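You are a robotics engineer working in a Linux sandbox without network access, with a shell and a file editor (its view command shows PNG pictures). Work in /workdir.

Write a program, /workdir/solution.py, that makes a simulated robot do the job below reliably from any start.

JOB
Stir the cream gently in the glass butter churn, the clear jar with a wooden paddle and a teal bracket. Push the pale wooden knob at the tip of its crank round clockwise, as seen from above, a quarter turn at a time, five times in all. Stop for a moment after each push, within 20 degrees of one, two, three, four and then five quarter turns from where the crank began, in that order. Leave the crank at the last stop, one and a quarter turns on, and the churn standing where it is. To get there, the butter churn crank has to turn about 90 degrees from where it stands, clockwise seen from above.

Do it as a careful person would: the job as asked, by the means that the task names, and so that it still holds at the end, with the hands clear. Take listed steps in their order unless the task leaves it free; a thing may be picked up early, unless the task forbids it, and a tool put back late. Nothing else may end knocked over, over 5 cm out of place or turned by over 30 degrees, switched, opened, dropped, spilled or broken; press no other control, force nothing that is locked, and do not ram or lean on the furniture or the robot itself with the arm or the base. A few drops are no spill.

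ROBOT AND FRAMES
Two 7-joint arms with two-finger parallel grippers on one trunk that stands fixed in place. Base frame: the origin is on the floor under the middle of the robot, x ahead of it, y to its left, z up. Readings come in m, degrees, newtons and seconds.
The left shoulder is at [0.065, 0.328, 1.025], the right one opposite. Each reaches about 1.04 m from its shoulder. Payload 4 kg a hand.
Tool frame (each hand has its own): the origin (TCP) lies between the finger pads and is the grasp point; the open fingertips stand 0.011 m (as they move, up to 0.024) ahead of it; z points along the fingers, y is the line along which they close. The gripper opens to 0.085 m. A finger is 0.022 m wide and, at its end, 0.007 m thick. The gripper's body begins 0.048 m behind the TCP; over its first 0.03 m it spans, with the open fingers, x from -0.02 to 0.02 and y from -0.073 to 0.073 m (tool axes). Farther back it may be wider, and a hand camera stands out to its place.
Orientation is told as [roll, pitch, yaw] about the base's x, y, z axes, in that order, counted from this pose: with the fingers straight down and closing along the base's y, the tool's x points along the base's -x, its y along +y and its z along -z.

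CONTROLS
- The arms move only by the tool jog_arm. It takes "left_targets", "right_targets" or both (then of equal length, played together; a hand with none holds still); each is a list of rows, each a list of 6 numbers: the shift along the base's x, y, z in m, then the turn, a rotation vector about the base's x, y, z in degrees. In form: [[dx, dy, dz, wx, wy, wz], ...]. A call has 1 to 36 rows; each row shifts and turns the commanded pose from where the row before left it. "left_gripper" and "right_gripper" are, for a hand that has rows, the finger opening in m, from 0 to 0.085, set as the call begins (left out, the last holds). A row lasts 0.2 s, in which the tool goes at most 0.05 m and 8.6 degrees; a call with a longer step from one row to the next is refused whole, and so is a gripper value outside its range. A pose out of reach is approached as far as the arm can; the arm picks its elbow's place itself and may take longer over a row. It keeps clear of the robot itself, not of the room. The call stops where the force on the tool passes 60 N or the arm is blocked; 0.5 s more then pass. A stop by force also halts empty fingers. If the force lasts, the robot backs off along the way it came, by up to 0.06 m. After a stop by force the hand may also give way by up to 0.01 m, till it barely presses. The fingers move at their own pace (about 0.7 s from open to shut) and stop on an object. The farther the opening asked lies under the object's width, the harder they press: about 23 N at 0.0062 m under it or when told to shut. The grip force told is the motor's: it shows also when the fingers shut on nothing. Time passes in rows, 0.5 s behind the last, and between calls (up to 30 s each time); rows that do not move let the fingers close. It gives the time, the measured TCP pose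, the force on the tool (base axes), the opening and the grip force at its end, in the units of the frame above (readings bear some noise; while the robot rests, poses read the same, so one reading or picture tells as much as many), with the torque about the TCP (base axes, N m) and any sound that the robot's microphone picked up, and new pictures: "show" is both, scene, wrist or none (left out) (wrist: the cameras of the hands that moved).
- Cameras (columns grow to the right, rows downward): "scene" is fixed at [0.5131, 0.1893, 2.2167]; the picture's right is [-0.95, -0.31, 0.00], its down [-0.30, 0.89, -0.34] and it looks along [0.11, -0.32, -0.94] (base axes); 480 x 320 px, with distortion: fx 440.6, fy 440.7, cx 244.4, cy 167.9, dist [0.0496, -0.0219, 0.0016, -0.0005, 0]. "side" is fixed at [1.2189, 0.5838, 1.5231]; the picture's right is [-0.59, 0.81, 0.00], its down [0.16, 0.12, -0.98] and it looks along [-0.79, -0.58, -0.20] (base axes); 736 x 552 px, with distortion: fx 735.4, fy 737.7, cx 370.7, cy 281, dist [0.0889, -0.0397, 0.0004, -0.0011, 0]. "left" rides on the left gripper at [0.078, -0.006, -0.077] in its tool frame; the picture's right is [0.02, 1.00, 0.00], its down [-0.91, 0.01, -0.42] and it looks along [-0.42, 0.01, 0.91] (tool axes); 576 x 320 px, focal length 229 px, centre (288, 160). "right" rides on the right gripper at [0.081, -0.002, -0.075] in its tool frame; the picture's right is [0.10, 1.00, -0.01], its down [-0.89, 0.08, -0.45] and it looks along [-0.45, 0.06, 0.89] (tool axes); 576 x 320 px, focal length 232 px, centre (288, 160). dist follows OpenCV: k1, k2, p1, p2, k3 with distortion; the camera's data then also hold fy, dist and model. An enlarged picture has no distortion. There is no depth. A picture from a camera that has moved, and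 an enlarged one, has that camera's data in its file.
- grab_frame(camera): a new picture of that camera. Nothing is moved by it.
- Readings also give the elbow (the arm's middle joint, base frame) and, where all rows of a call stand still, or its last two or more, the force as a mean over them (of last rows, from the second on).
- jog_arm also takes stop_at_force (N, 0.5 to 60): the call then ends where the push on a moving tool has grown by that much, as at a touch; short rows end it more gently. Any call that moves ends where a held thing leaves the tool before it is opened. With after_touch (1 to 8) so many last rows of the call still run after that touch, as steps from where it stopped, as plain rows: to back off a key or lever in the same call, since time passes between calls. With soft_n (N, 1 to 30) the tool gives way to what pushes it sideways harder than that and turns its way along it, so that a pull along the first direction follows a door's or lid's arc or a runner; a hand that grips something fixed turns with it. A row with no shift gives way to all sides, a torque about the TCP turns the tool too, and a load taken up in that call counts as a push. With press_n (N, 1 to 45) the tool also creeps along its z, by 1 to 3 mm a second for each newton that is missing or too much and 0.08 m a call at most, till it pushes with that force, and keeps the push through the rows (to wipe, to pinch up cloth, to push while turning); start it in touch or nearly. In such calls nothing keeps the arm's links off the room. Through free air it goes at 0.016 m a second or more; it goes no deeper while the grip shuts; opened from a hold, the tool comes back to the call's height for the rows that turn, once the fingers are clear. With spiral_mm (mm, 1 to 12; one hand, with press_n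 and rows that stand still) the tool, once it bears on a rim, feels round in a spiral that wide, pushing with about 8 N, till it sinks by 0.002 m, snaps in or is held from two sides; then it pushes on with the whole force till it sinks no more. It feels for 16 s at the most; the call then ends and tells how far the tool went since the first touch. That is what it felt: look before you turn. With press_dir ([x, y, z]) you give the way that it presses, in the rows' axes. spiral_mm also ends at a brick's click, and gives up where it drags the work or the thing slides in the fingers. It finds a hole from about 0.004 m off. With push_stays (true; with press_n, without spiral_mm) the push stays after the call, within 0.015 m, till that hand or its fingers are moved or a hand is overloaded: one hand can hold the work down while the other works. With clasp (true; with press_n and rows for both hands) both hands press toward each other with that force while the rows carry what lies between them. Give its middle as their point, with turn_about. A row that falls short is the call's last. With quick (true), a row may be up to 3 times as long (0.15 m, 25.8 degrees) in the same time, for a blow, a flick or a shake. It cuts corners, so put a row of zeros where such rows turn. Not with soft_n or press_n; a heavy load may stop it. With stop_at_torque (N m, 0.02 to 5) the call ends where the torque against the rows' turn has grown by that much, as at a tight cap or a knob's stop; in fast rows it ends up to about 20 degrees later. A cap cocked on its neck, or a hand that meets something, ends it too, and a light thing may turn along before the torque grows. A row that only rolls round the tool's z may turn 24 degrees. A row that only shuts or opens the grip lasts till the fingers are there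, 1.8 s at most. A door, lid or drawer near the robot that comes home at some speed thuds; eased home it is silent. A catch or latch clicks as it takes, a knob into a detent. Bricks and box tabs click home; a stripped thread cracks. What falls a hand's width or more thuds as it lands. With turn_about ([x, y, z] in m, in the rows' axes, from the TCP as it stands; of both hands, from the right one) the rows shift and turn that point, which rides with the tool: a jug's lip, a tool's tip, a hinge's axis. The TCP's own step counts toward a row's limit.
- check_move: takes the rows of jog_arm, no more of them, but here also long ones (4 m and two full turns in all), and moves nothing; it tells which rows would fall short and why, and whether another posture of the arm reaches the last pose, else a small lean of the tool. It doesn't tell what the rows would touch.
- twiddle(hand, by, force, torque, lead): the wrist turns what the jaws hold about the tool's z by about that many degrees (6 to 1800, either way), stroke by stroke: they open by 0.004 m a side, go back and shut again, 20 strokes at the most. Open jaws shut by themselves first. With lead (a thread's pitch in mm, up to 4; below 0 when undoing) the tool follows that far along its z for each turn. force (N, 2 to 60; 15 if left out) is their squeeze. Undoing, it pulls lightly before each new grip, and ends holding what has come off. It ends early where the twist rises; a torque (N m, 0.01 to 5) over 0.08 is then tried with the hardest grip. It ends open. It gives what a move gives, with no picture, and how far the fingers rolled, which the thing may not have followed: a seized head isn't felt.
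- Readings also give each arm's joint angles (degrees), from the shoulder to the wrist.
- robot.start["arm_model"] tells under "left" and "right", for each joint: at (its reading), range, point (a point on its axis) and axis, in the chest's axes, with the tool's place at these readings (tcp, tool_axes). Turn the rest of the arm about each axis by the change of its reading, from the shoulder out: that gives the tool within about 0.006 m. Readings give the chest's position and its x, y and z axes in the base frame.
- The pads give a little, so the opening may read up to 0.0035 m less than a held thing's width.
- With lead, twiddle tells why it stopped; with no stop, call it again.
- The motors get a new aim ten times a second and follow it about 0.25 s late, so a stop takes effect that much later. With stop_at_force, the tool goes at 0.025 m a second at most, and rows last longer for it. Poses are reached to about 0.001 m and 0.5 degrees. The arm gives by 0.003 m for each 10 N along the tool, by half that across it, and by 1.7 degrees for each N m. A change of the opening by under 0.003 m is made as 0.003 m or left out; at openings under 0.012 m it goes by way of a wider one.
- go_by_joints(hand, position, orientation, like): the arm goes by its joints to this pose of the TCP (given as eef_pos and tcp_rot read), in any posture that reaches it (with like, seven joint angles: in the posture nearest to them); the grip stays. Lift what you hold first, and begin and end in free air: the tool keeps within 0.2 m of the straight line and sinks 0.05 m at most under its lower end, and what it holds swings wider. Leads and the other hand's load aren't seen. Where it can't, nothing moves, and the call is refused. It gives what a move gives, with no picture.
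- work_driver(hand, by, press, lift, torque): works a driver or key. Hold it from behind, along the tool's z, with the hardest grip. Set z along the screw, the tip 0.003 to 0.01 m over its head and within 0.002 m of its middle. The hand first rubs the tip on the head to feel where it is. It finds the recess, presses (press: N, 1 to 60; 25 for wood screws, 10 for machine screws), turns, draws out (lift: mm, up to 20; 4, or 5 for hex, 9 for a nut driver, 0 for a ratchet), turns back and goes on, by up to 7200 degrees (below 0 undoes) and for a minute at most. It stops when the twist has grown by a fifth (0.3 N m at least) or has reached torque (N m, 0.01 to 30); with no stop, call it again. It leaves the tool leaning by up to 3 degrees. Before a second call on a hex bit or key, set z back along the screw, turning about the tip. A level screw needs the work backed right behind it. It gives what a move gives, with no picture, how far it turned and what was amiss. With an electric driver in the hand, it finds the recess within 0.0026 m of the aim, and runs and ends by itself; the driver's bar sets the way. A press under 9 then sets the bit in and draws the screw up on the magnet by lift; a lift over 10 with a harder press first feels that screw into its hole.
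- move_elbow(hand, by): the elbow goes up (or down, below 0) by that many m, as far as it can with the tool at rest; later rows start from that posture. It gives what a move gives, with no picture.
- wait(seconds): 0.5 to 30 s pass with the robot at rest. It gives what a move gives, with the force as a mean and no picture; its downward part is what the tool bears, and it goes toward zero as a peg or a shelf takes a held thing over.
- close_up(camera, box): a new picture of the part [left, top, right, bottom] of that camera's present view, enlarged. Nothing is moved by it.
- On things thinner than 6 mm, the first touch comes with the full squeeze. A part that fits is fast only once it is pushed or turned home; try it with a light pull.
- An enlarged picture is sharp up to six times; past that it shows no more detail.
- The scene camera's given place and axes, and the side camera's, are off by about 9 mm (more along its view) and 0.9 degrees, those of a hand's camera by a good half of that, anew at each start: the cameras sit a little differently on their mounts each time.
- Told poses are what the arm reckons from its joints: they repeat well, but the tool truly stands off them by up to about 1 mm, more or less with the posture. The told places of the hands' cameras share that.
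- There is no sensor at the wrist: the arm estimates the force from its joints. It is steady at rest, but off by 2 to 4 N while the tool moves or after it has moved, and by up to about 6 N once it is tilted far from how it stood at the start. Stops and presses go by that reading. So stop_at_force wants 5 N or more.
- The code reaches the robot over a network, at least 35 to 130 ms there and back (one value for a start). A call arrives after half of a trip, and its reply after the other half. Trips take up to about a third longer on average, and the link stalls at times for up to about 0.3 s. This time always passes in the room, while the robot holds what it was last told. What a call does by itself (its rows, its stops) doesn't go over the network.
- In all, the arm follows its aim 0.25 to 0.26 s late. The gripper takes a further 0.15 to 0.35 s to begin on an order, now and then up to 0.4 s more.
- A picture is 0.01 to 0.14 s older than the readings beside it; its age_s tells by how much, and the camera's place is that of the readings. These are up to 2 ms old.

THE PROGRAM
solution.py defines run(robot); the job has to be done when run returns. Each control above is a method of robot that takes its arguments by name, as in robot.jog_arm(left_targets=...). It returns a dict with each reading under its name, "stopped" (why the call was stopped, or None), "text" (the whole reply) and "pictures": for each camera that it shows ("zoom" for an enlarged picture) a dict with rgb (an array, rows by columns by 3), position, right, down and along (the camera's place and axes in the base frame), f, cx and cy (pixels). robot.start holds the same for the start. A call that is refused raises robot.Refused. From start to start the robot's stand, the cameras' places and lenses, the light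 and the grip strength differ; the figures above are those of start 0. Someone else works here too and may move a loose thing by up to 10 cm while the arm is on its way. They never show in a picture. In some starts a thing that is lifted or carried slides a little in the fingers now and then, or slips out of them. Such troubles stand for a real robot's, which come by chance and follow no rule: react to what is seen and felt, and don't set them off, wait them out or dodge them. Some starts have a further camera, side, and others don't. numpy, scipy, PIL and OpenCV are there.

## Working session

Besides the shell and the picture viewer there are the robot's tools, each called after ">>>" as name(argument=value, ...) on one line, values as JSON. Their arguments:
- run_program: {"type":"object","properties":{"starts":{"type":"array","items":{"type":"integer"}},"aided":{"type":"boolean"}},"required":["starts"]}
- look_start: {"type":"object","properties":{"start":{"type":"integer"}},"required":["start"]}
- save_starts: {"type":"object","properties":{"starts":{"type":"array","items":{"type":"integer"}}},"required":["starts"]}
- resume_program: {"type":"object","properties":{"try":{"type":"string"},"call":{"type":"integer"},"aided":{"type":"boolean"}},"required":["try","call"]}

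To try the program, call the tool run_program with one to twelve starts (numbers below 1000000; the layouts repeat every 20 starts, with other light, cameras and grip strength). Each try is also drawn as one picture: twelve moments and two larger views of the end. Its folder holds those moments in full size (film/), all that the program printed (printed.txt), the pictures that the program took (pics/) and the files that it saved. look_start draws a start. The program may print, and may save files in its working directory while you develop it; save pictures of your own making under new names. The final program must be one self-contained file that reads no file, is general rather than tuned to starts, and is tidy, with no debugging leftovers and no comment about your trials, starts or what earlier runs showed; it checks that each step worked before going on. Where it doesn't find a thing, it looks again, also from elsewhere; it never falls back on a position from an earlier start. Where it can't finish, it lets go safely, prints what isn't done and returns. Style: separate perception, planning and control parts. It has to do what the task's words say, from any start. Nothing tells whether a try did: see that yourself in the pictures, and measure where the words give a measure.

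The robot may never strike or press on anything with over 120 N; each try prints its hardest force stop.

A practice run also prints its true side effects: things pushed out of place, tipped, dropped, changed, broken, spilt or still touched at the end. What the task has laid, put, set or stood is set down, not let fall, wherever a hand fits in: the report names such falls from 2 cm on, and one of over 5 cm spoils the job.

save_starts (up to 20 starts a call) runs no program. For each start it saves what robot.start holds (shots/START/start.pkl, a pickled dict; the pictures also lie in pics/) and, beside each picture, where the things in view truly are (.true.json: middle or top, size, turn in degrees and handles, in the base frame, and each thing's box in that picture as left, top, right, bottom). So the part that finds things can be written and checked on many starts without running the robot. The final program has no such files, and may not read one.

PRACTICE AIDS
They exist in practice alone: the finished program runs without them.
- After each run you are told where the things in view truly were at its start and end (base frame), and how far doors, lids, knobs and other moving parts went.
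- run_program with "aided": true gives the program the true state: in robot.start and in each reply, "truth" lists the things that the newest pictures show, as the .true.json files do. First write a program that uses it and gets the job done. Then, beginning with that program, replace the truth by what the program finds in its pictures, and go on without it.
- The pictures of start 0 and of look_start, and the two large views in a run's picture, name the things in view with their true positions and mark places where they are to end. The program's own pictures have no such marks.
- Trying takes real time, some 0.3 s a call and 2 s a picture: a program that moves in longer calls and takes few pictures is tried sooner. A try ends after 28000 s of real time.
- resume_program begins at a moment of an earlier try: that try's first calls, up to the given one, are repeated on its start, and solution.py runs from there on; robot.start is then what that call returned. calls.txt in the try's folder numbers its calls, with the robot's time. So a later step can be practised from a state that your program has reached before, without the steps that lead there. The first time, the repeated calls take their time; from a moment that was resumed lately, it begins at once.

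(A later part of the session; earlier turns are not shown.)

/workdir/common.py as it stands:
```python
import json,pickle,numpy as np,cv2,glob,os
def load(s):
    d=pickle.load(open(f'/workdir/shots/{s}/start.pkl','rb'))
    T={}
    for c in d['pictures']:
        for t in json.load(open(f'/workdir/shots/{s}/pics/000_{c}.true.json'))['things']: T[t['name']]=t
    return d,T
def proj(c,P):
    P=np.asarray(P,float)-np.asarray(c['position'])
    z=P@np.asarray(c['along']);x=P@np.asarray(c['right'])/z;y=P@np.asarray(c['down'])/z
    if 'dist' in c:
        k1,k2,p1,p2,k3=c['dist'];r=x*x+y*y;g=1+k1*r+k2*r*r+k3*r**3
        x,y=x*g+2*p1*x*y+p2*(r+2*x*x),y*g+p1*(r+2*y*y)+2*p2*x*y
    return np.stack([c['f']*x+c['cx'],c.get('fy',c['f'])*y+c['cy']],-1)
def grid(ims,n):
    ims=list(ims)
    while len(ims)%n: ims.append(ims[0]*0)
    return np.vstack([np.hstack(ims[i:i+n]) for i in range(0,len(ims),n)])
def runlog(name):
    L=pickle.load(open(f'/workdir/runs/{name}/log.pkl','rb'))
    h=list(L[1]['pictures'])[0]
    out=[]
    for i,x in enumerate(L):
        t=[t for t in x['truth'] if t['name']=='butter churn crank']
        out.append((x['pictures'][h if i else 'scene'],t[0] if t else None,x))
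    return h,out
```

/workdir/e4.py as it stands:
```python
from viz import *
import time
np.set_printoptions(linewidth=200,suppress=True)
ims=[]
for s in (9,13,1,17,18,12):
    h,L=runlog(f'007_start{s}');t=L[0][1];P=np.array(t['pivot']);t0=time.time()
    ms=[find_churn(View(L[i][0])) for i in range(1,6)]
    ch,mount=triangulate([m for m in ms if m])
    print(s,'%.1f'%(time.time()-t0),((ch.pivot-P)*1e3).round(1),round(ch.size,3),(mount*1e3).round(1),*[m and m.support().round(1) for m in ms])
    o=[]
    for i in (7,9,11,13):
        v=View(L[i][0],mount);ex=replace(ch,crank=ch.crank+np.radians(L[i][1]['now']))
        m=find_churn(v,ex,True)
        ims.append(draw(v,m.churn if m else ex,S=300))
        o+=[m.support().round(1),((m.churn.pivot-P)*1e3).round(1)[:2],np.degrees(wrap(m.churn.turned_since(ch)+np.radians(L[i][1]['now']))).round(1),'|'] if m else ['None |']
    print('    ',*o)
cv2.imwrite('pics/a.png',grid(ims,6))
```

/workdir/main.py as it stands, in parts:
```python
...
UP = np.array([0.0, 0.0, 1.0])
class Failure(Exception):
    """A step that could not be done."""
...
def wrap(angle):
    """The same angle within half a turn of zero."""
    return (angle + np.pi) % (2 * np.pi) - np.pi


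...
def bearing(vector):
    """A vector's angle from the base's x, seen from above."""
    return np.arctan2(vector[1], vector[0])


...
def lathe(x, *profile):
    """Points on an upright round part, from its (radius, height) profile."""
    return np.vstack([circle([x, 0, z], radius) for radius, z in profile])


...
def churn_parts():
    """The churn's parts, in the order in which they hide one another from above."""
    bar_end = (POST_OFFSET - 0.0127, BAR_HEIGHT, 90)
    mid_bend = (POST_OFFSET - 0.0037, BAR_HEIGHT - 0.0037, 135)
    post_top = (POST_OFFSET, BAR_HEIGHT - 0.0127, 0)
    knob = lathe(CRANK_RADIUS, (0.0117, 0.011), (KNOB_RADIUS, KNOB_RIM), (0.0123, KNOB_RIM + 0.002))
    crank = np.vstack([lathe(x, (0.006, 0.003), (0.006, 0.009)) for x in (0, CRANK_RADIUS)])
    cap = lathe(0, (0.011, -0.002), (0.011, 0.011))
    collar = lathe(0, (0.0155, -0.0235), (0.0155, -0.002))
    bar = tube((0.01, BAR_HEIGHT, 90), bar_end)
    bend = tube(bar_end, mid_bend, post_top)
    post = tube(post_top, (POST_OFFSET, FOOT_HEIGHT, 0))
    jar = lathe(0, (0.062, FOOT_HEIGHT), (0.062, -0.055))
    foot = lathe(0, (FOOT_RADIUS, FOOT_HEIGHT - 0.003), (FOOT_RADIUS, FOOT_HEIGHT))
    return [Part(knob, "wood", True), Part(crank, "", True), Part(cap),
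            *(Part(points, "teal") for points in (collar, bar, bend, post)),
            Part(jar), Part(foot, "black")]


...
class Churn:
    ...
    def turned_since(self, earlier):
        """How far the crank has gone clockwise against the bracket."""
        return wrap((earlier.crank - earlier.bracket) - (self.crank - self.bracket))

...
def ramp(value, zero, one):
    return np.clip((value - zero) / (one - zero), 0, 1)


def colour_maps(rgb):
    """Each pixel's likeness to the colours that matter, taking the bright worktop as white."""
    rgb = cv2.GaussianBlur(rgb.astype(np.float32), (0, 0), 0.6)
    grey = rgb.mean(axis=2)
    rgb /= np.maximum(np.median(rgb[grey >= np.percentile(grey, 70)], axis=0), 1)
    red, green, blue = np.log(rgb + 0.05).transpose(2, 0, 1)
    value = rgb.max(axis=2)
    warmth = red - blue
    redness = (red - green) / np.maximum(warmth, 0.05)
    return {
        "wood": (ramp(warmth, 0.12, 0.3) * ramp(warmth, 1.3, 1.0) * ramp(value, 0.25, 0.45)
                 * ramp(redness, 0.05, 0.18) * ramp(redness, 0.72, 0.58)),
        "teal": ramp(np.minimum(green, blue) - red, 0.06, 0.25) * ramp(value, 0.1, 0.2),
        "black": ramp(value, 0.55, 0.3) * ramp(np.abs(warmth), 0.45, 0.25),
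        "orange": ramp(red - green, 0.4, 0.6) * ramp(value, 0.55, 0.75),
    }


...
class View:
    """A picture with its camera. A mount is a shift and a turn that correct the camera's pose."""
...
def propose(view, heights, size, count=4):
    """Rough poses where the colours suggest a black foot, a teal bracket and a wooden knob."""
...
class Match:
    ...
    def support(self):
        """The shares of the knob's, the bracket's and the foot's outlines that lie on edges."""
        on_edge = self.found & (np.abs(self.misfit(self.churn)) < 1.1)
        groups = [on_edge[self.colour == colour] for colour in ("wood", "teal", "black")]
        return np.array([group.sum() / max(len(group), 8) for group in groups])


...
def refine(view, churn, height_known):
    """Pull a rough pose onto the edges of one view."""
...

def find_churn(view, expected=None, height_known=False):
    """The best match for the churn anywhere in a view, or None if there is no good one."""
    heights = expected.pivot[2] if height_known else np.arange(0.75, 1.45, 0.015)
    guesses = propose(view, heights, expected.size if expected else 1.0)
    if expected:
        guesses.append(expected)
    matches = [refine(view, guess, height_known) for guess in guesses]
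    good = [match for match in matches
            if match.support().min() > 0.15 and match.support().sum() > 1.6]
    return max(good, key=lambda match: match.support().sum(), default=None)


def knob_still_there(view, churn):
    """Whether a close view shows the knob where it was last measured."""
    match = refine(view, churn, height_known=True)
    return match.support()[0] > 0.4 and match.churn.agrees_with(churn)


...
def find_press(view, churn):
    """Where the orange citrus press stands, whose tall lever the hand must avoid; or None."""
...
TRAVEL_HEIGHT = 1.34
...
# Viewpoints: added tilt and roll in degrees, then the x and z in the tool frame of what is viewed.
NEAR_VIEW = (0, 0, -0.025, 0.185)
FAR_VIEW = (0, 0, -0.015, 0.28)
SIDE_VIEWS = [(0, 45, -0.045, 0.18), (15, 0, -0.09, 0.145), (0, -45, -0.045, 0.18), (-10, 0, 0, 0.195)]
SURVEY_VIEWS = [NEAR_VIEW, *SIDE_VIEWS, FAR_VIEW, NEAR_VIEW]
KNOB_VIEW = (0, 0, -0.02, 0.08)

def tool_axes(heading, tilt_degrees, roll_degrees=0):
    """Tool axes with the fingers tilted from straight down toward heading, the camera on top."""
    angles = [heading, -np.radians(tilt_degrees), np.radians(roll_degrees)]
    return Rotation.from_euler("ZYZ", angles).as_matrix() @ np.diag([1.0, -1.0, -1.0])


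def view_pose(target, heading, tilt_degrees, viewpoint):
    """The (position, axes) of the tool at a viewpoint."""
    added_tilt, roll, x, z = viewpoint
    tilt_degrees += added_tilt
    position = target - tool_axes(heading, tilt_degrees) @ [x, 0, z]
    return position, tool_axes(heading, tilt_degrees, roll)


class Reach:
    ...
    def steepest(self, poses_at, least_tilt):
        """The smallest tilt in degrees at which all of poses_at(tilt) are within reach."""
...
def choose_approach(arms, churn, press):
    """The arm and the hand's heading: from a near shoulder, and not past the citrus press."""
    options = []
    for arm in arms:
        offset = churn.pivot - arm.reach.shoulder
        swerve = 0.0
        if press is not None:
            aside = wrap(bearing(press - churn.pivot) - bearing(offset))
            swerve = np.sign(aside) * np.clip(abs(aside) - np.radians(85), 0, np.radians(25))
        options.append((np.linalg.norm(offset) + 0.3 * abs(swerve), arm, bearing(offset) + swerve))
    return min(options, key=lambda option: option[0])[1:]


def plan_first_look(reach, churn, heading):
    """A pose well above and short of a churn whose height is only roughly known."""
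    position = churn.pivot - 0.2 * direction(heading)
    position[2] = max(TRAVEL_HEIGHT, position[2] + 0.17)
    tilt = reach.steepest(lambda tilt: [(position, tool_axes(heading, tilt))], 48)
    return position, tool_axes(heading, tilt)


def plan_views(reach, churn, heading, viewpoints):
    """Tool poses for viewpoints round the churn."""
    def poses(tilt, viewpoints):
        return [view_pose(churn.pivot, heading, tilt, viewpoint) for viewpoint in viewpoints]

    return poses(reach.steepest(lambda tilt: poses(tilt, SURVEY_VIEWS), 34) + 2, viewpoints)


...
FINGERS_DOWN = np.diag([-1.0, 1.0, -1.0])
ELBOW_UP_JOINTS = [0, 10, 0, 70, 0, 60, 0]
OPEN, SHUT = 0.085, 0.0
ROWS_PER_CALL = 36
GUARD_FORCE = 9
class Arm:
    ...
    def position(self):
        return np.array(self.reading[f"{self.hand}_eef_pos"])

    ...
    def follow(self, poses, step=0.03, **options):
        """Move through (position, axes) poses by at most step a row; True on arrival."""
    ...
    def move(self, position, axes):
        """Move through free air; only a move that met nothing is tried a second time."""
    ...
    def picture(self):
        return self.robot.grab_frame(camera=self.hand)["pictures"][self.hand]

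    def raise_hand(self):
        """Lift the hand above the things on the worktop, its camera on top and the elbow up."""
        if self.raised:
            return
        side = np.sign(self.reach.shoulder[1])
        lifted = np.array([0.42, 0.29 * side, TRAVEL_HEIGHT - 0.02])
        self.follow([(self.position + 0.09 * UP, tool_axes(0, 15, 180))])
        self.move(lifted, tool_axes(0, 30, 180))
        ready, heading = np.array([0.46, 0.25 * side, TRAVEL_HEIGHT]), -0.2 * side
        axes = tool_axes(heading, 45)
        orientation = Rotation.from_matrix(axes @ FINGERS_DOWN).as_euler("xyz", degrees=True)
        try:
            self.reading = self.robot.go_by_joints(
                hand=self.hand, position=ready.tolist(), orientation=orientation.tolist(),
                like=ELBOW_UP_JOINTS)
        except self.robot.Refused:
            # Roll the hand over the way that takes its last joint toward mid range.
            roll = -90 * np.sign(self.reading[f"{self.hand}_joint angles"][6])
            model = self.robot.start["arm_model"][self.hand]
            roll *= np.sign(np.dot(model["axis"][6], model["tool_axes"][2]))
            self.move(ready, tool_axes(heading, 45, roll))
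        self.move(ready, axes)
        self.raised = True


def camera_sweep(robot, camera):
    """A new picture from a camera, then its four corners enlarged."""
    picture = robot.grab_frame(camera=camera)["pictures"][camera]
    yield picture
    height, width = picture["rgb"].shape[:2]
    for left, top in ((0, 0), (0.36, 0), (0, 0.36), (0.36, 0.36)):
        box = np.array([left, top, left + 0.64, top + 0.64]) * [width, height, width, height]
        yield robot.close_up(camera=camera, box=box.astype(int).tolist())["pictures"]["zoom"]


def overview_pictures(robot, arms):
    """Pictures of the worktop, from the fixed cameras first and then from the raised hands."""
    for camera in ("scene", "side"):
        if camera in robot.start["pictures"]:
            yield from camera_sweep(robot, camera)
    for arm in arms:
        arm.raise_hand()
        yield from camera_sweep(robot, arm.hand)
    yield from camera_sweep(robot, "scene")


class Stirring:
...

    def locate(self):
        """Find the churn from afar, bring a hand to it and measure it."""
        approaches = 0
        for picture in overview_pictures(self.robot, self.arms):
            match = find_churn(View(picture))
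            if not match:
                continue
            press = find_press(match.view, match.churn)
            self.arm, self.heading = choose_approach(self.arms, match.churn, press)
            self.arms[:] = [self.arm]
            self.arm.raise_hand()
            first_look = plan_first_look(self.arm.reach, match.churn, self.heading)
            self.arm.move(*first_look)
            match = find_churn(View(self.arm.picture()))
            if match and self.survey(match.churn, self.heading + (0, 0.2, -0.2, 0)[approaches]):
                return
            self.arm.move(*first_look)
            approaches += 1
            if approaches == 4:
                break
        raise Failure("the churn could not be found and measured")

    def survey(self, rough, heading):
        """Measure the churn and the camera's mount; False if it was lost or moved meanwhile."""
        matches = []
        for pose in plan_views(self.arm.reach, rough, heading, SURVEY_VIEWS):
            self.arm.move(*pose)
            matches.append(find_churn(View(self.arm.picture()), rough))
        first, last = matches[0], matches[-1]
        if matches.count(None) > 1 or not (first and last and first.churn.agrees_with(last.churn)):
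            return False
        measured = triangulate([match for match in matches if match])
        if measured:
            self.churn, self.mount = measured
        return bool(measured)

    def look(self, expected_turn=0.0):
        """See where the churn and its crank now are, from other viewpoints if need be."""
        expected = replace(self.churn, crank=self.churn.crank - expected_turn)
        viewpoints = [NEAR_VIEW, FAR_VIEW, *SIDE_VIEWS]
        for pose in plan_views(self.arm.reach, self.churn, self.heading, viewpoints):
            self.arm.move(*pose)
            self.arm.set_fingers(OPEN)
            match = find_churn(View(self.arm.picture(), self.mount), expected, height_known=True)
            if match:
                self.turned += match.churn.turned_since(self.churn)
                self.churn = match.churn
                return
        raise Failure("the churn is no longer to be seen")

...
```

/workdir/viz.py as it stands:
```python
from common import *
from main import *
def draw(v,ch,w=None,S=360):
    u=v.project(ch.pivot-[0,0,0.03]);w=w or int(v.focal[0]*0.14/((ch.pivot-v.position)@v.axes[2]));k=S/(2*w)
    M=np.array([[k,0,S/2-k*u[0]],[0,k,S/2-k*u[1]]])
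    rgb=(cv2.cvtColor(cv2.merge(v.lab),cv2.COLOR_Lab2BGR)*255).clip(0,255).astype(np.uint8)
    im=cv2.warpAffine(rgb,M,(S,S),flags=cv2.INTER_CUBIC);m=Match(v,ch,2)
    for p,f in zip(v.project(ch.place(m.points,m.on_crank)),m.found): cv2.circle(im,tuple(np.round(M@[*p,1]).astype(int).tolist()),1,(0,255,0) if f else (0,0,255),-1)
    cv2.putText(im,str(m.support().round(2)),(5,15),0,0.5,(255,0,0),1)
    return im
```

View /workdir/pics/a.png

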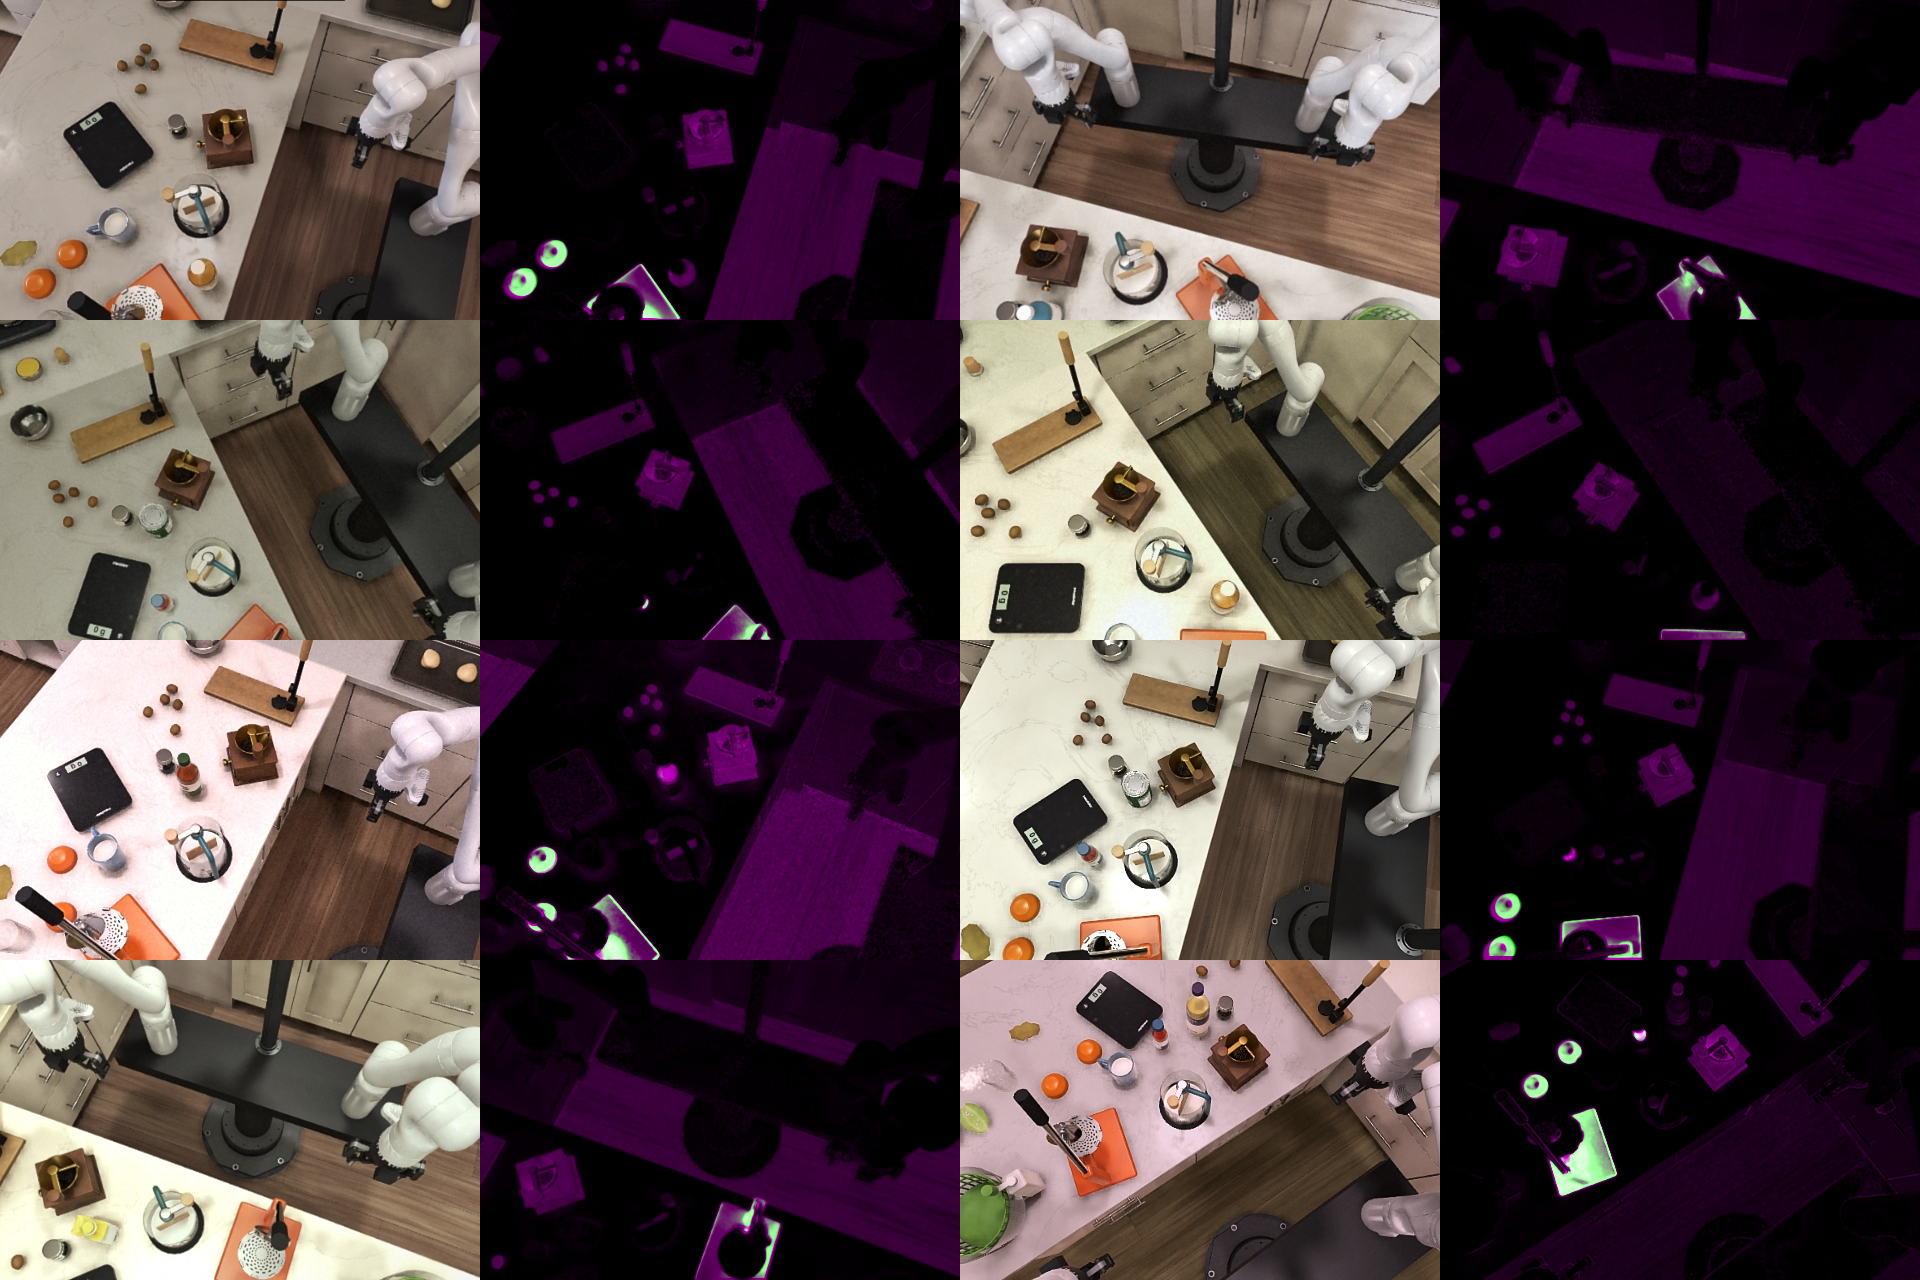

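```bash
cd /workdir && python - <<'EOF'
s=open('main.py').read()
def rep(a,b):
    global s
    assert s.count(a)==1,(s.count(a),a)
    s=s.replace(a,b)
rep('''        "wood": (ramp(warmth, 0.12, 0.3) * ramp(warmth, 1.3, 1.0) * ramp(value, 0.25, 0.45)
''','''        "wood": (ramp(warmth, 0.12, 0.3) * ramp(red - green, 0.48, 0.33) * ramp(value, 0.22, 0.4)
''')
rep('ramp(red - green, 0.4, 0.6) * ramp(value, 0.55, 0.75)','ramp(red - green, 0.3, 0.46) * ramp(value, 0.6, 0.8)')
rep('lathe(x, (0.006, 0.003), (0.006, 0.009))','lathe(x, (0.008, 0.002), (0.008, 0.009))')
rep('''def find_churn(view, expected=None, height_known=False):
    """The best match for the churn anywhere in a view, or None if there is no good one."""
    heights = expected.pivot[2] if height_known else np.arange(0.75, 1.45, 0.015)
    guesses = propose(view, heights, expected.size if expected else 1.0)
    if expected:
        guesses.append(expected)
    matches = [refine(view, guess, height_known) for guess in guesses]
    good = [match for match in matches
            if match.support().min() > 0.15 and match.support().sum() > 1.6]
    return max(good, key=lambda match: match.support().sum(), default=None)
''','''def best_of(matches, least_support):
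    good = [match for match in matches
            if match.support().min() > least_support and match.support().sum() > 1.6]
    return max(good, key=lambda match: match.support().sum(), default=None)


def find_churn(view, hints=()):
    """The best match for the churn at any place and height, or None if there is no good one."""
    guesses = [*propose(view, np.arange(0.75, 1.45, 0.015), 1.0), *hints]
    return best_of([refine(view, guess, height_known=False) for guess in guesses], 0.15)


def track_churn(view, expected):
    """A match for a measured churn, or None. Only where it is expected may a part be hidden."""
    match = refine(view, expected, height_known=True)
    knob, bracket, foot = match.support()
    if knob > 0.6 and (bracket + foot > 1.4 or match.stands_like(expected) and bracket + foot > 0.7):
        return match
    guesses = propose(view, expected.pivot[2], expected.size)
    return best_of([match, *(refine(view, guess, height_known=True) for guess in guesses)], 0.4)
''')
rep('''    if knob > 0.6 and (bracket + foot > 1.4 or match.stands_like(expected) and bracket + foot > 0.7):
        return match
''','''    hidden = abs(wrap(match.churn.crank - match.churn.bracket)) < np.radians(25)
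    if min(knob, foot) > 0.6 and (bracket > 0.5 or hidden):
        return match
''')
rep('''    """A match for a measured churn, or None. Only where it is expected may a part be hidden."""''',
    '''    """A match for a measured churn, or None. Where it is expected, the crank may hide the bracket."""''')
rep('matches.append(find_churn(View(self.arm.picture()), rough))','matches.append(find_churn(View(self.arm.picture()), [rough]))')
rep('match = find_churn(View(self.arm.picture(), self.mount), expected, height_known=True)','match = track_churn(View(self.arm.picture(), self.mount), expected)')
rep('''        viewpoints = [NEAR_VIEW, FAR_VIEW, *SIDE_VIEWS]
        for pose in plan_views(self.arm.reach, self.churn, self.heading, viewpoints):''','''        for pose in plan_views(self.arm.reach, self.churn, self.heading):''')
rep('plan_views(self.arm.reach, rough, heading, SURVEY_VIEWS)','plan_views(self.arm.reach, rough, heading)')
rep('''NEAR_VIEW = (0, 0, -0.025, 0.185)
FAR_VIEW = (0, 0, -0.015, 0.28)
SIDE_VIEWS = [(0, 45, -0.045, 0.18), (15, 0, -0.09, 0.145), (0, -45, -0.045, 0.18), (-10, 0, 0, 0.195)]
SURVEY_VIEWS = [NEAR_VIEW, *SIDE_VIEWS, FAR_VIEW, NEAR_VIEW]
''','''CHURN_VIEWS = [(0, 0, -0.025, 0.185), (0, 45, -0.045, 0.18), (15, 0, -0.09, 0.145),
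               (0, -45, -0.045, 0.18), (-8, 0, 0, 0.2), (0, 0, -0.015, 0.28), (0, 0, -0.025, 0.185)]
''')
rep('''def plan_views(reach, churn, heading, viewpoints):
    """Tool poses for viewpoints round the churn."""
    def poses(tilt, viewpoints):
        return [view_pose(churn.pivot, heading, tilt, viewpoint) for viewpoint in viewpoints]

    return poses(reach.steepest(lambda tilt: poses(tilt, SURVEY_VIEWS), 34) + 2, viewpoints)
''','''def plan_views(reach, churn, heading):
    """Tool poses for a round of looks at the churn, which ends where it begins."""
    def poses(tilt):
        return [view_pose(churn.pivot, heading, tilt, viewpoint) for viewpoint in CHURN_VIEWS]

    return poses(reach.steepest(poses, 38) + 2)
''')
rep('''    """The arm and the hand's heading: from a near shoulder, and not past the citrus press."""
    options = []
    for arm in arms:''','''    """The arm and its heading: the first arm unless another is clearly nearer, not past the press."""
    options = []
    for rank, arm in enumerate(arms):''')
rep('''        options.append((np.linalg.norm(offset) + 0.3 * abs(swerve), arm, bearing(offset) + swerve))
''','''        cost = np.linalg.norm(offset) + 0.2 * abs(swerve) + 0.08 * rank
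        options.append((cost, arm, bearing(offset) + swerve))
''')
open('main.py','w').write(s)
EOF
sed -i 's/find_churn(v,ex,True)/track_churn(v,ex)/' e4.py
sed -i '/^for s in (9,13/,$d' e3.py
python e3.py; python e4.py
python - <<'EOF'
from common import *
o=[]
for s in range(40):
    d,T=load(s)
    p=T['butter churn crank']['pivot'];l=T.get('citrus press lever');c=T.get('citrus press')
    o.append('%d %s %s %s'%(s,p,l and l['pivot'],c and int(np.degrees(np.arctan2(c['centre'][1]-p[1],c['centre'][0]-p[0])))))
for i in range(0,40,3): print(' | '.join(o[i:i+3]))
EOF
```

```text
0 [1.  0.8 1. ] e27 pr90 r 23/23 | 1 [0.9 0.9 1. ] e40 pr90 r 22/22 | 2 [1.  0.9 1. ] e17 pr96 r 27/27 | 3 [1.  0.7 1. ] e25 pr81 r 20/20
4 [1.  0.7 1. ] e33 pr89 r 26/26 | 5 [1.  0.6 1. ] e17 pr86 r 25/25 | 6 [1.  0.5 1. ] e17 pr84 r 18/18 | 7 [1.  0.9 1. ] e23 pr93 r 25/25
8 [1.  0.8 1. ] e26 pr99 r 26/26 | 9 [1.  0.9 1. ] e31 pr114 l 23/-1 | 10 [1.  0.4 1. ] e15 pr86 r 26/26 | 11 [1.  0.6 1. ] e6 pr101 r 25/25
12 [0.7 0.6 1. ] e10 pr96 r 24/24 | 13 [1.  0.9 1. ] e30 pr98 r 28/28 | 14 [1.  0.5 1. ] e7 pr85 r 25/25 | 15 [1.  0.9 1. ] e12 pr85 r 27/27
16 [1.  0.4 1. ] e12 pr92 r 29/29 | 17 [1.  0.5 1. ] e24 pr90 r 27/27 | 18 [1.  0.9 1. ] e29 pr95 r 28/28 | 19 [1.  0.6 1. ] e20 pr96 r 26/26
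20 [0.9 0.5 1. ] e25 prNone r 22/22 | 21 [1.  0.7 1. ] e19 pr77 r 29/29 | 22 [1.  0.7 1. ] e20 pr94 r 27/27 | 23 [1.  0.4 1. ] e27 pr79 r 23/23
24 [1.  0.9 1. ] e34 pr87 r 25/25 | 25 [0.9 0.9 1. ] e21 pr93 r 25/25 | 26 [1.  0.7 1. ] e27 pr82 r 18/18 | 27 [1.  0.6 1. ] e19 pr95 r 25/25
28 [1.  0.9 1. ] e19 pr98 r 24/24 | 29 [0.9 0.6 1. ] e5 pr127 l 26/1 | 30 [1.  0.5 1. ] e17 pr85 r 26/26 | 31 [1.  0.5 1. ] e2 pr87 r 25/25
32 [1. 1. 1.] e18 pr91 r 25/25 | 33 [1.  0.5 1. ] e15 pr95 r 28/28 | 34 [1.  0.9 1. ] e6 pr101 r 26/26 | 35 [1.  0.8 1. ] e28 pr86 r 28/28
36 [1.  0.8 1. ] e19 pr85 r 31/31 | 37 [1.  0.8 1. ] e32 pr89 r 27/27 | 38 [1.  0.4 1. ] e17 pr110 r 26/26 | 39 [1.  0.9 1. ] e29 pr82 r 26/26
9 2.0 [-0.5  0.2  0.5] 1.062 [-0.6 -2.9 -4.  -8.1  4.1  4.5] [1.  0.9 1. ] [1.  0.8 1. ] [0.9 0.8 1. ] [1.  0.8 1. ] [1.  0.7 1. ]
     [0.9 0.7 1. ] [-0.8  0.3] 0.2 | [0.7 0.8 1. ] [-0.4  0.3] 0.1 | [0.9 0.5 1. ] [-0.7  0.3] -1.4 | [1.  0.7 1. ] [-0.5 -0.1] -0.2 |
13 2.2 [ 1.1  1.1 -0.4] 1.079 [-2.1 -4.1 -2.2  1.9 -1.7 -2.5] [1.  0.9 1. ] [1.  0.9 0.8] [1.  0.9 1. ] [1.  1.  0.8] [1.  0.9 1. ]
     [1.  0.9 1. ] [1.1 1.8] -0.3 | [1.  0.9 1. ] [0.8 1.4] -0.6 | [1.  0.8 1. ] [1.2 1.1] -0.3 | [1.  0.9 1. ] [0.8 1.6] 0.2 |
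1 1.7 [-1.1 -1.1  1.8] 0.938 [ 1.6 -1.5 -5.9 -1.4  5.1 -4.1] [1.  0.7 1. ] [1.  0.7 1. ] [1.  0.8 1. ] [1.  0.6 1. ] [1.  0.7 1. ]
     [1.  0.7 1. ] [-1.2 -1.1] -0.0 | [1.  0.8 1. ] [-0.9 -1.2] 0.5 | [1.  0.  0.8] [-1.3 -1.5] 7.0 | [1.  0.7 1. ] [-0.7 -0.9] -0.4 |
17 2.0 [-1.5 -1.2  1.5] 1.073 [-1.9 -0.3  6.3 -2.2  5.4 -5.9] [1.  0.6 1. ] [0.8 0.6 1. ] [0.9 0.7 1. ] [1.  0.7 1. ] [1.  0.7 1. ]
     [1.  0.7 1. ] [-1.3 -0.7] -0.4 | [1.  0.7 1. ] [-2.1 -0.4] -0.3 | [0.9 0.4 1. ] [-1.3 -1.2] -0.2 | [1.  0.7 1. ] [-1.4 -1. ] -0.1 |
18 1.7 [-0.1  0.6  2.2] 0.971 [-0.9 -3.1  3.4 -2.5 -5.5 16.5] [1.  0.9 1. ] [1.  0.8 1. ] [1.  0.7 1. ] [0.9 0.7 1. ] None
     [1.  0.8 1. ] [-0.8  0.5] 0.8 | [1.  0.8 1. ] [-0.2  0.7] 1.7 | [0.9 0.3 1. ] [-0.4  0.1] 1.5 | [1.  0.7 1. ] [-0.   0.4] -0.6 |
12 1.9 [ 0.7  0.5 -0.7] 1.039 [ 3.7 -3.5 -8.7  3.7 10.6 -3.2] [1.  0.8 1. ] [0.8 0.6 1. ] [1.  0.7 1. ] [1.  0.8 1. ] [0.9 0.7 1. ]
     [1.  0.7 1. ] [ 1.2 -0.1] -0.3 | [1.  0.7 1. ] [0.2 1.1] -0.2 | [1.  0.3 1. ] [-0.2  0.1] -0.2 | [1.  0.7 1. ] [0.3 0.7] 0.1 |
0 [0.73, -0.072, 1.178] [0.659, 0.283, 1.234] 89 | 1 [0.609, -0.051, 1.042] [0.557, 0.231, 1.092] 84 | 2 [0.695, -0.012, 1.152] [0.593, 0.295, 1.207] 93
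3 [0.75, -0.059, 1.169] None 78 | 4 [0.622, -0.047, 1.028] [0.59, 0.143, 1.078] 83 | 5 [0.631, -0.045, 1.061] [0.576, 0.224, 1.112] 86
6 [0.702, -0.113, 1.146] None 78 | 7 [0.675, -0.05, 1.179] [0.565, 0.296, 1.236] 93 | 8 [0.692, -0.037, 1.139] [0.584, 0.231, 1.194] 94
9 [0.604, 0.337, 1.186] [0.358, 0.541, 1.243] 123 | 10 [0.704, 0.004, 1.165] [0.642, 0.342, 1.221] 88 | 11 [0.707, -0.022, 1.081] [0.642, 0.19, 1.132] 86
12 [0.73, -0.029, 1.143] [0.654, 0.218, 1.198] 87 | 13 [0.733, 0.02, 1.183] [0.618, 0.373, 1.24] 94 | 14 [0.693, -0.023, 1.169] [0.618, 0.254, 1.225] 87
15 [0.687, -0.019, 1.139] [0.62, 0.292, 1.194] 86 | 16 [0.602, -0.032, 1.06] [0.522, 0.221, 1.111] 90 | 17 [0.675, -0.038, 1.184] [0.625, 0.19, 1.241] 86
18 [0.606, -0.044, 1.067] [0.514, 0.176, 1.119] 92 | 19 [0.593, -0.042, 1.069] [0.559, 0.248, 1.12] 80 | 20 [0.73, -0.072, 1.178] [0.659, 0.283, 1.234] 89
21 [0.609, -0.051, 1.042] [0.557, 0.231, 1.092] 84 | 22 [0.695, -0.012, 1.152] [0.593, 0.295, 1.207] 93 | 23 [0.75, -0.059, 1.169] None 78
24 [0.622, -0.047, 1.028] [0.59, 0.143, 1.078] 83 | 25 [0.631, -0.045, 1.061] [0.576, 0.224, 1.112] 86 | 26 [0.702, -0.113, 1.146] None 78
27 [0.675, -0.05, 1.179] [0.565, 0.296, 1.236] 93 | 28 [0.692, -0.037, 1.139] [0.584, 0.231, 1.194] 94 | 29 [0.604, 0.337, 1.186] [0.358, 0.541, 1.243] 123
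30 [0.704, 0.004, 1.165] [0.642, 0.342, 1.221] 88 | 31 [0.707, -0.022, 1.081] [0.642, 0.19, 1.132] 86 | 32 [0.73, -0.029, 1.143] [0.654, 0.218, 1.198] 87
33 [0.733, 0.02, 1.183] [0.618, 0.373, 1.24] 94 | 34 [0.693, -0.023, 1.169] [0.618, 0.254, 1.225] 87 | 35 [0.687, -0.019, 1.139] [0.62, 0.292, 1.194] 86
36 [0.602, -0.032, 1.06] [0.522, 0.221, 1.111] 90 | 37 [0.675, -0.038, 1.184] [0.625, 0.19, 1.241] 86 | 38 [0.606, -0.044, 1.067] [0.514, 0.176, 1.119] 92
39 [0.593, -0.042, 1.069] [0.559, 0.248, 1.12] 80
```

```bash
cd /workdir && python - <<'EOF'
s=open('main.py').read()
def rep(a,b):
    global s
    assert s.count(a)==1,(s.count(a),a)
    s=s.replace(a,b)
i=s.index('def track_churn');j=s.index('def knob_still_there')
s=s[:i]+'''def track_churn(view, expected):
    """A measured churn as it now stands, where it is expected or else anywhere; or None."""
    match = refine(view, expected, height_known=True)
    knob, bracket, foot = match.support()
    if min(knob, foot) > 0.6:
        if bracket > 0.55:
            return match.churn
        if abs(wrap(match.churn.crank - expected.bracket)) < np.radians(25):
            # The crank hides the bracket, so the bracket's last angle holds.
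            return replace(match.churn, bracket=expected.bracket)
    guesses = propose(view, expected.pivot[2], expected.size)
    match = best_of([match, *(refine(view, guess, height_known=True) for guess in guesses)], 0.4)
    return match.churn if match else None


'''+s[j:]
rep('''            match = track_churn(View(self.arm.picture(), self.mount), expected)
            if match:
                self.turned += match.churn.turned_since(self.churn)
                self.churn = match.churn
                return
''','''            churn = track_churn(View(self.arm.picture(), self.mount), expected)
            if churn:
                self.turned += churn.turned_since(self.churn)
                self.churn = churn
                return
''')
i=s.index('    def raise_hand(self)');j=s.index('def camera_sweep')
s=s[:i]+'''    def get_ready(self):
        """Bring the hand high and near the robot, where it overlooks the worktop."""
        side = np.sign(self.reach.shoulder[1])
        ready, heading = np.array([0.44, 0.26 * side, TRAVEL_HEIGHT]), -0.2 * side
        if not self.raised:
            self.follow([(self.position + 0.09 * UP, tool_axes(0, 15, 180))])
            self.move(np.array([0.42, 0.29 * side, TRAVEL_HEIGHT - 0.02]), tool_axes(0, 30, 180))
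            self.roll_over(ready, heading)
            self.raised = True
        self.move(ready, tool_axes(heading, READY_TILT))

    def roll_over(self, position, heading):
        """Turn the hand so that its camera is on top, with the elbow up if the arm can."""
        turn = Rotation.from_matrix(tool_axes(heading, READY_TILT) @ FINGERS_DOWN)
        try:
            self.reading = self.robot.go_by_joints(
                hand=self.hand, position=position.tolist(),
                orientation=turn.as_euler("xyz", degrees=True).tolist(), like=ELBOW_UP_JOINTS)
        except self.robot.Refused:
            # Roll the way that takes the last joint toward the middle of its range.
            roll = -90 * np.sign(self.reading[f"{self.hand}_joint angles"][6])
            self.move(position, tool_axes(heading, READY_TILT, 180 + roll))


'''+s[j:]
rep('ELBOW_UP_JOINTS = [0, 10, 0, 70, 0, 60, 0]\n','ELBOW_UP_JOINTS = [0, 10, 0, 70, 0, 60, 0]\nREADY_TILT = 42\n')
rep('''        arm.raise_hand()
        yield from''','''        arm.get_ready()
        yield from''')
i=s.index('    def locate(self)');j=s.index('    def survey(')
s=s[:i]+'''    def locate(self):
        """Find the churn from afar, bring a hand to it and measure it."""
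        pictures = overview_pictures(self.robot, self.arms)
        sightings = filter(None, (find_churn(View(picture)) for picture in pictures))
        for veer, sighting in zip((0, 0.15, -0.15, 0, 0.15), sightings):
            press = find_press(sighting.view, sighting.churn)
            self.arm, self.heading = choose_approach(self.arms, sighting.churn, press)
            first_look = plan_first_look(self.arm.reach, sighting.churn, self.heading + veer)
            self.arm.get_ready()
            self.arm.move(*first_look)
            match = find_churn(View(self.arm.picture()))
            if match and self.survey(match.churn, self.heading + veer):
                return
            self.arm.move(*first_look)
            self.arm.get_ready()
        raise Failure("the churn could not be found and measured")

'''+s[j:]
open('main.py','w').write(s)
EOF
python - <<'EOF'
from common import *
for s in (0,1,9,18,26):
    d,T=load(s)
    for h in ('left','right'):
        m=d['arm_model'][h];print(s,h,np.round(m['axis'][6],2),np.round(m['tool_axes'],2).tolist(),m['range'][6],d[h+'_joint angles'],d[h+'_eef_pos'],d[h+'_tcp_rot'])
EOF
cat > wrap_dev.py <<'EOF'


# ---- development wrapper
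import pickle as _pk
_run = run
class _Spy:
    def __init__(s, r): s.r=r; s.start=r.start; s.Refused=r.Refused; s.log=[]; s.truth=r.start.get('truth'); s.t=0
    def crank(s): 
        t=[t for t in s.truth or [] if t['name']=='butter churn crank']; return t[0] if t else None
    def __getattr__(s, n):
        def f(**k):
            try: x=getattr(s.r,n)(**k)
            except s.Refused as e: print('REFUSED',n,e); raise
            if x.get('truth') and any(t['name']=='butter churn crank' for t in x['truth']): s.truth=x['truth']
            if x.get('stopped'): print('STOPPED',len(s.log),x['stopped'])
            s.t=x.get('t',s.t)
            s.log.append((n,k,{a:b for a,b in x.items() if a not in('truth',)},s.crank())); return x
        return f
def _wrap(name):
    o=getattr(Stirring,name)
    def g(self,*a,**k):
        n0=sum(l[0]=='grab_frame' for l in self.robot.log)
        r=o(self,*a,**k); t=self.robot.crank()
        n=sum(l[0]=='grab_frame' for l in self.robot.log)-n0
        if t and self.churn: _out.append('%s%s n%d est %.0f true %.0f e%s'%(name[0],'' if r is None else r,n,np.degrees(self.turned),-t['now'],((self.churn.pivot-t['pivot'])*1e3).round().astype(int)))
        else: _out.append('%s %s n%d'%(name,r,n))
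        return r
    setattr(Stirring,name,g)
_out=[]
_wrap('survey');_wrap('look')
_print=print
def print(*a):
    if not str(a[0]).startswith('Stop '): _print(*a)
def run(robot):
    s=_Spy(robot)
    try: _run(s)
    finally:
        print(' | '.join(_out),'t',s.t)
        _pk.dump(s.log,open('log.pkl','wb'))
EOF
cat main.py wrap_dev.py > solution.py
```

```text
0 left [ 0. -0. -1.] [[-1.0, 0.0, -0.0], [0.0, 1.0, -0.0], [0.0, -0.0, -1.0]] [-175.0, 175.0] [109.1, -33.3, 66.5, 92.8, 30.8, 100.2, 139.5] [0.3742, 0.3354, 1.1292] [0.0, -0.1, 0.0]
0 right [-0.  0.  1.] [[-1.0, 0.0, -0.0], [0.0, 1.0, 0.0], [0.0, 0.0, -1.0]] [-175.0, 175.0] [116.8, -42.0, 60.0, 92.7, 37.4, 107.4, 128.2] [0.3732, -0.3352, 1.1294] [0.0, 0.0, 0.0]
1 left [ 0.  0. -1.] [[-1.0, -0.0, -0.0], [-0.0, 1.0, 0.0], [0.0, 0.0, -1.0]] [-175.0, 175.0] [-70.0, 25.8, -102.2, 89.8, 25.3, 95.4, 149.1] [0.3736, 0.3358, 1.1293] [0.0, 0.0, 0.0]
1 right [ 0. -0.  1.] [[-1.0, 0.0, 0.0], [0.0, 1.0, 0.0], [-0.0, 0.0, -1.0]] [-175.0, 175.0] [-107.7, -17.3, -80.8, 89.9, -17.1, 92.9, -153.6] [0.3734, -0.3357, 1.129] [0.0, 0.0, 0.0]
9 left [-0. -0. -1.] [[-1.0, -0.0, 0.0], [-0.0, 1.0, -0.0], [-0.0, -0.0, -1.0]] [-175.0, 175.0] [-109.5, -21.7, -76.6, 90.0, -21.2, 95.0, -148.1] [0.3732, 0.3355, 1.1288] [0.0, 0.0, 0.0]
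9 right [-0. -0.  1.] [[-1.0, -0.0, -0.0], [-0.0, 1.0, 0.0], [0.0, 0.0, -1.0]] [-175.0, 175.0] [116.9, -42.0, 60.0, 92.7, 37.4, 107.4, 128.2] [0.3733, -0.3353, 1.1296] [0.0, 0.0, 0.0]
18 left [ 0. -0. -1.] [[-1.0, -0.0, -0.0], [-0.0, 1.0, -0.0], [0.0, -0.0, -1.0]] [-175.0, 175.0] [-109.4, -21.4, -76.7, 89.8, -21.1, 95.0, -148.2] [0.3733, 0.3354, 1.1299] [-0.1, -0.1, 0.0]
18 right [-0. -0.  1.] [[-1.0, 0.0, -0.0], [0.0, 1.0, 0.0], [0.0, 0.0, -1.0]] [-175.0, 175.0] [39.1, 24.8, 66.7, 72.0, -23.0, 96.8, -157.6] [0.4989, -0.3357, 1.1304] [0.1, -0.2, -0.1]
26 left [ 0. -0. -1.] [[-1.0, -0.0, -0.0], [-0.0, 1.0, -0.0], [0.0, -0.0, -1.0]] [-175.0, 175.0] [-107.9, -18.2, -79.8, 89.8, -18.0, 93.4, -152.4] [0.3737, 0.3355, 1.1293] [0.0, 0.0, 0.0]
26 right [ 0. -0.  1.] [[-1.0, -0.0, 0.0], [-0.0, 1.0, 0.0], [-0.0, 0.0, -1.0]] [-175.0, 175.0] [79.7, 20.9, 111.0, 92.9, -19.5, 94.6, -149.0] [0.3739, -0.335, 1.1291] [0.0, 0.0, 0.0]
```

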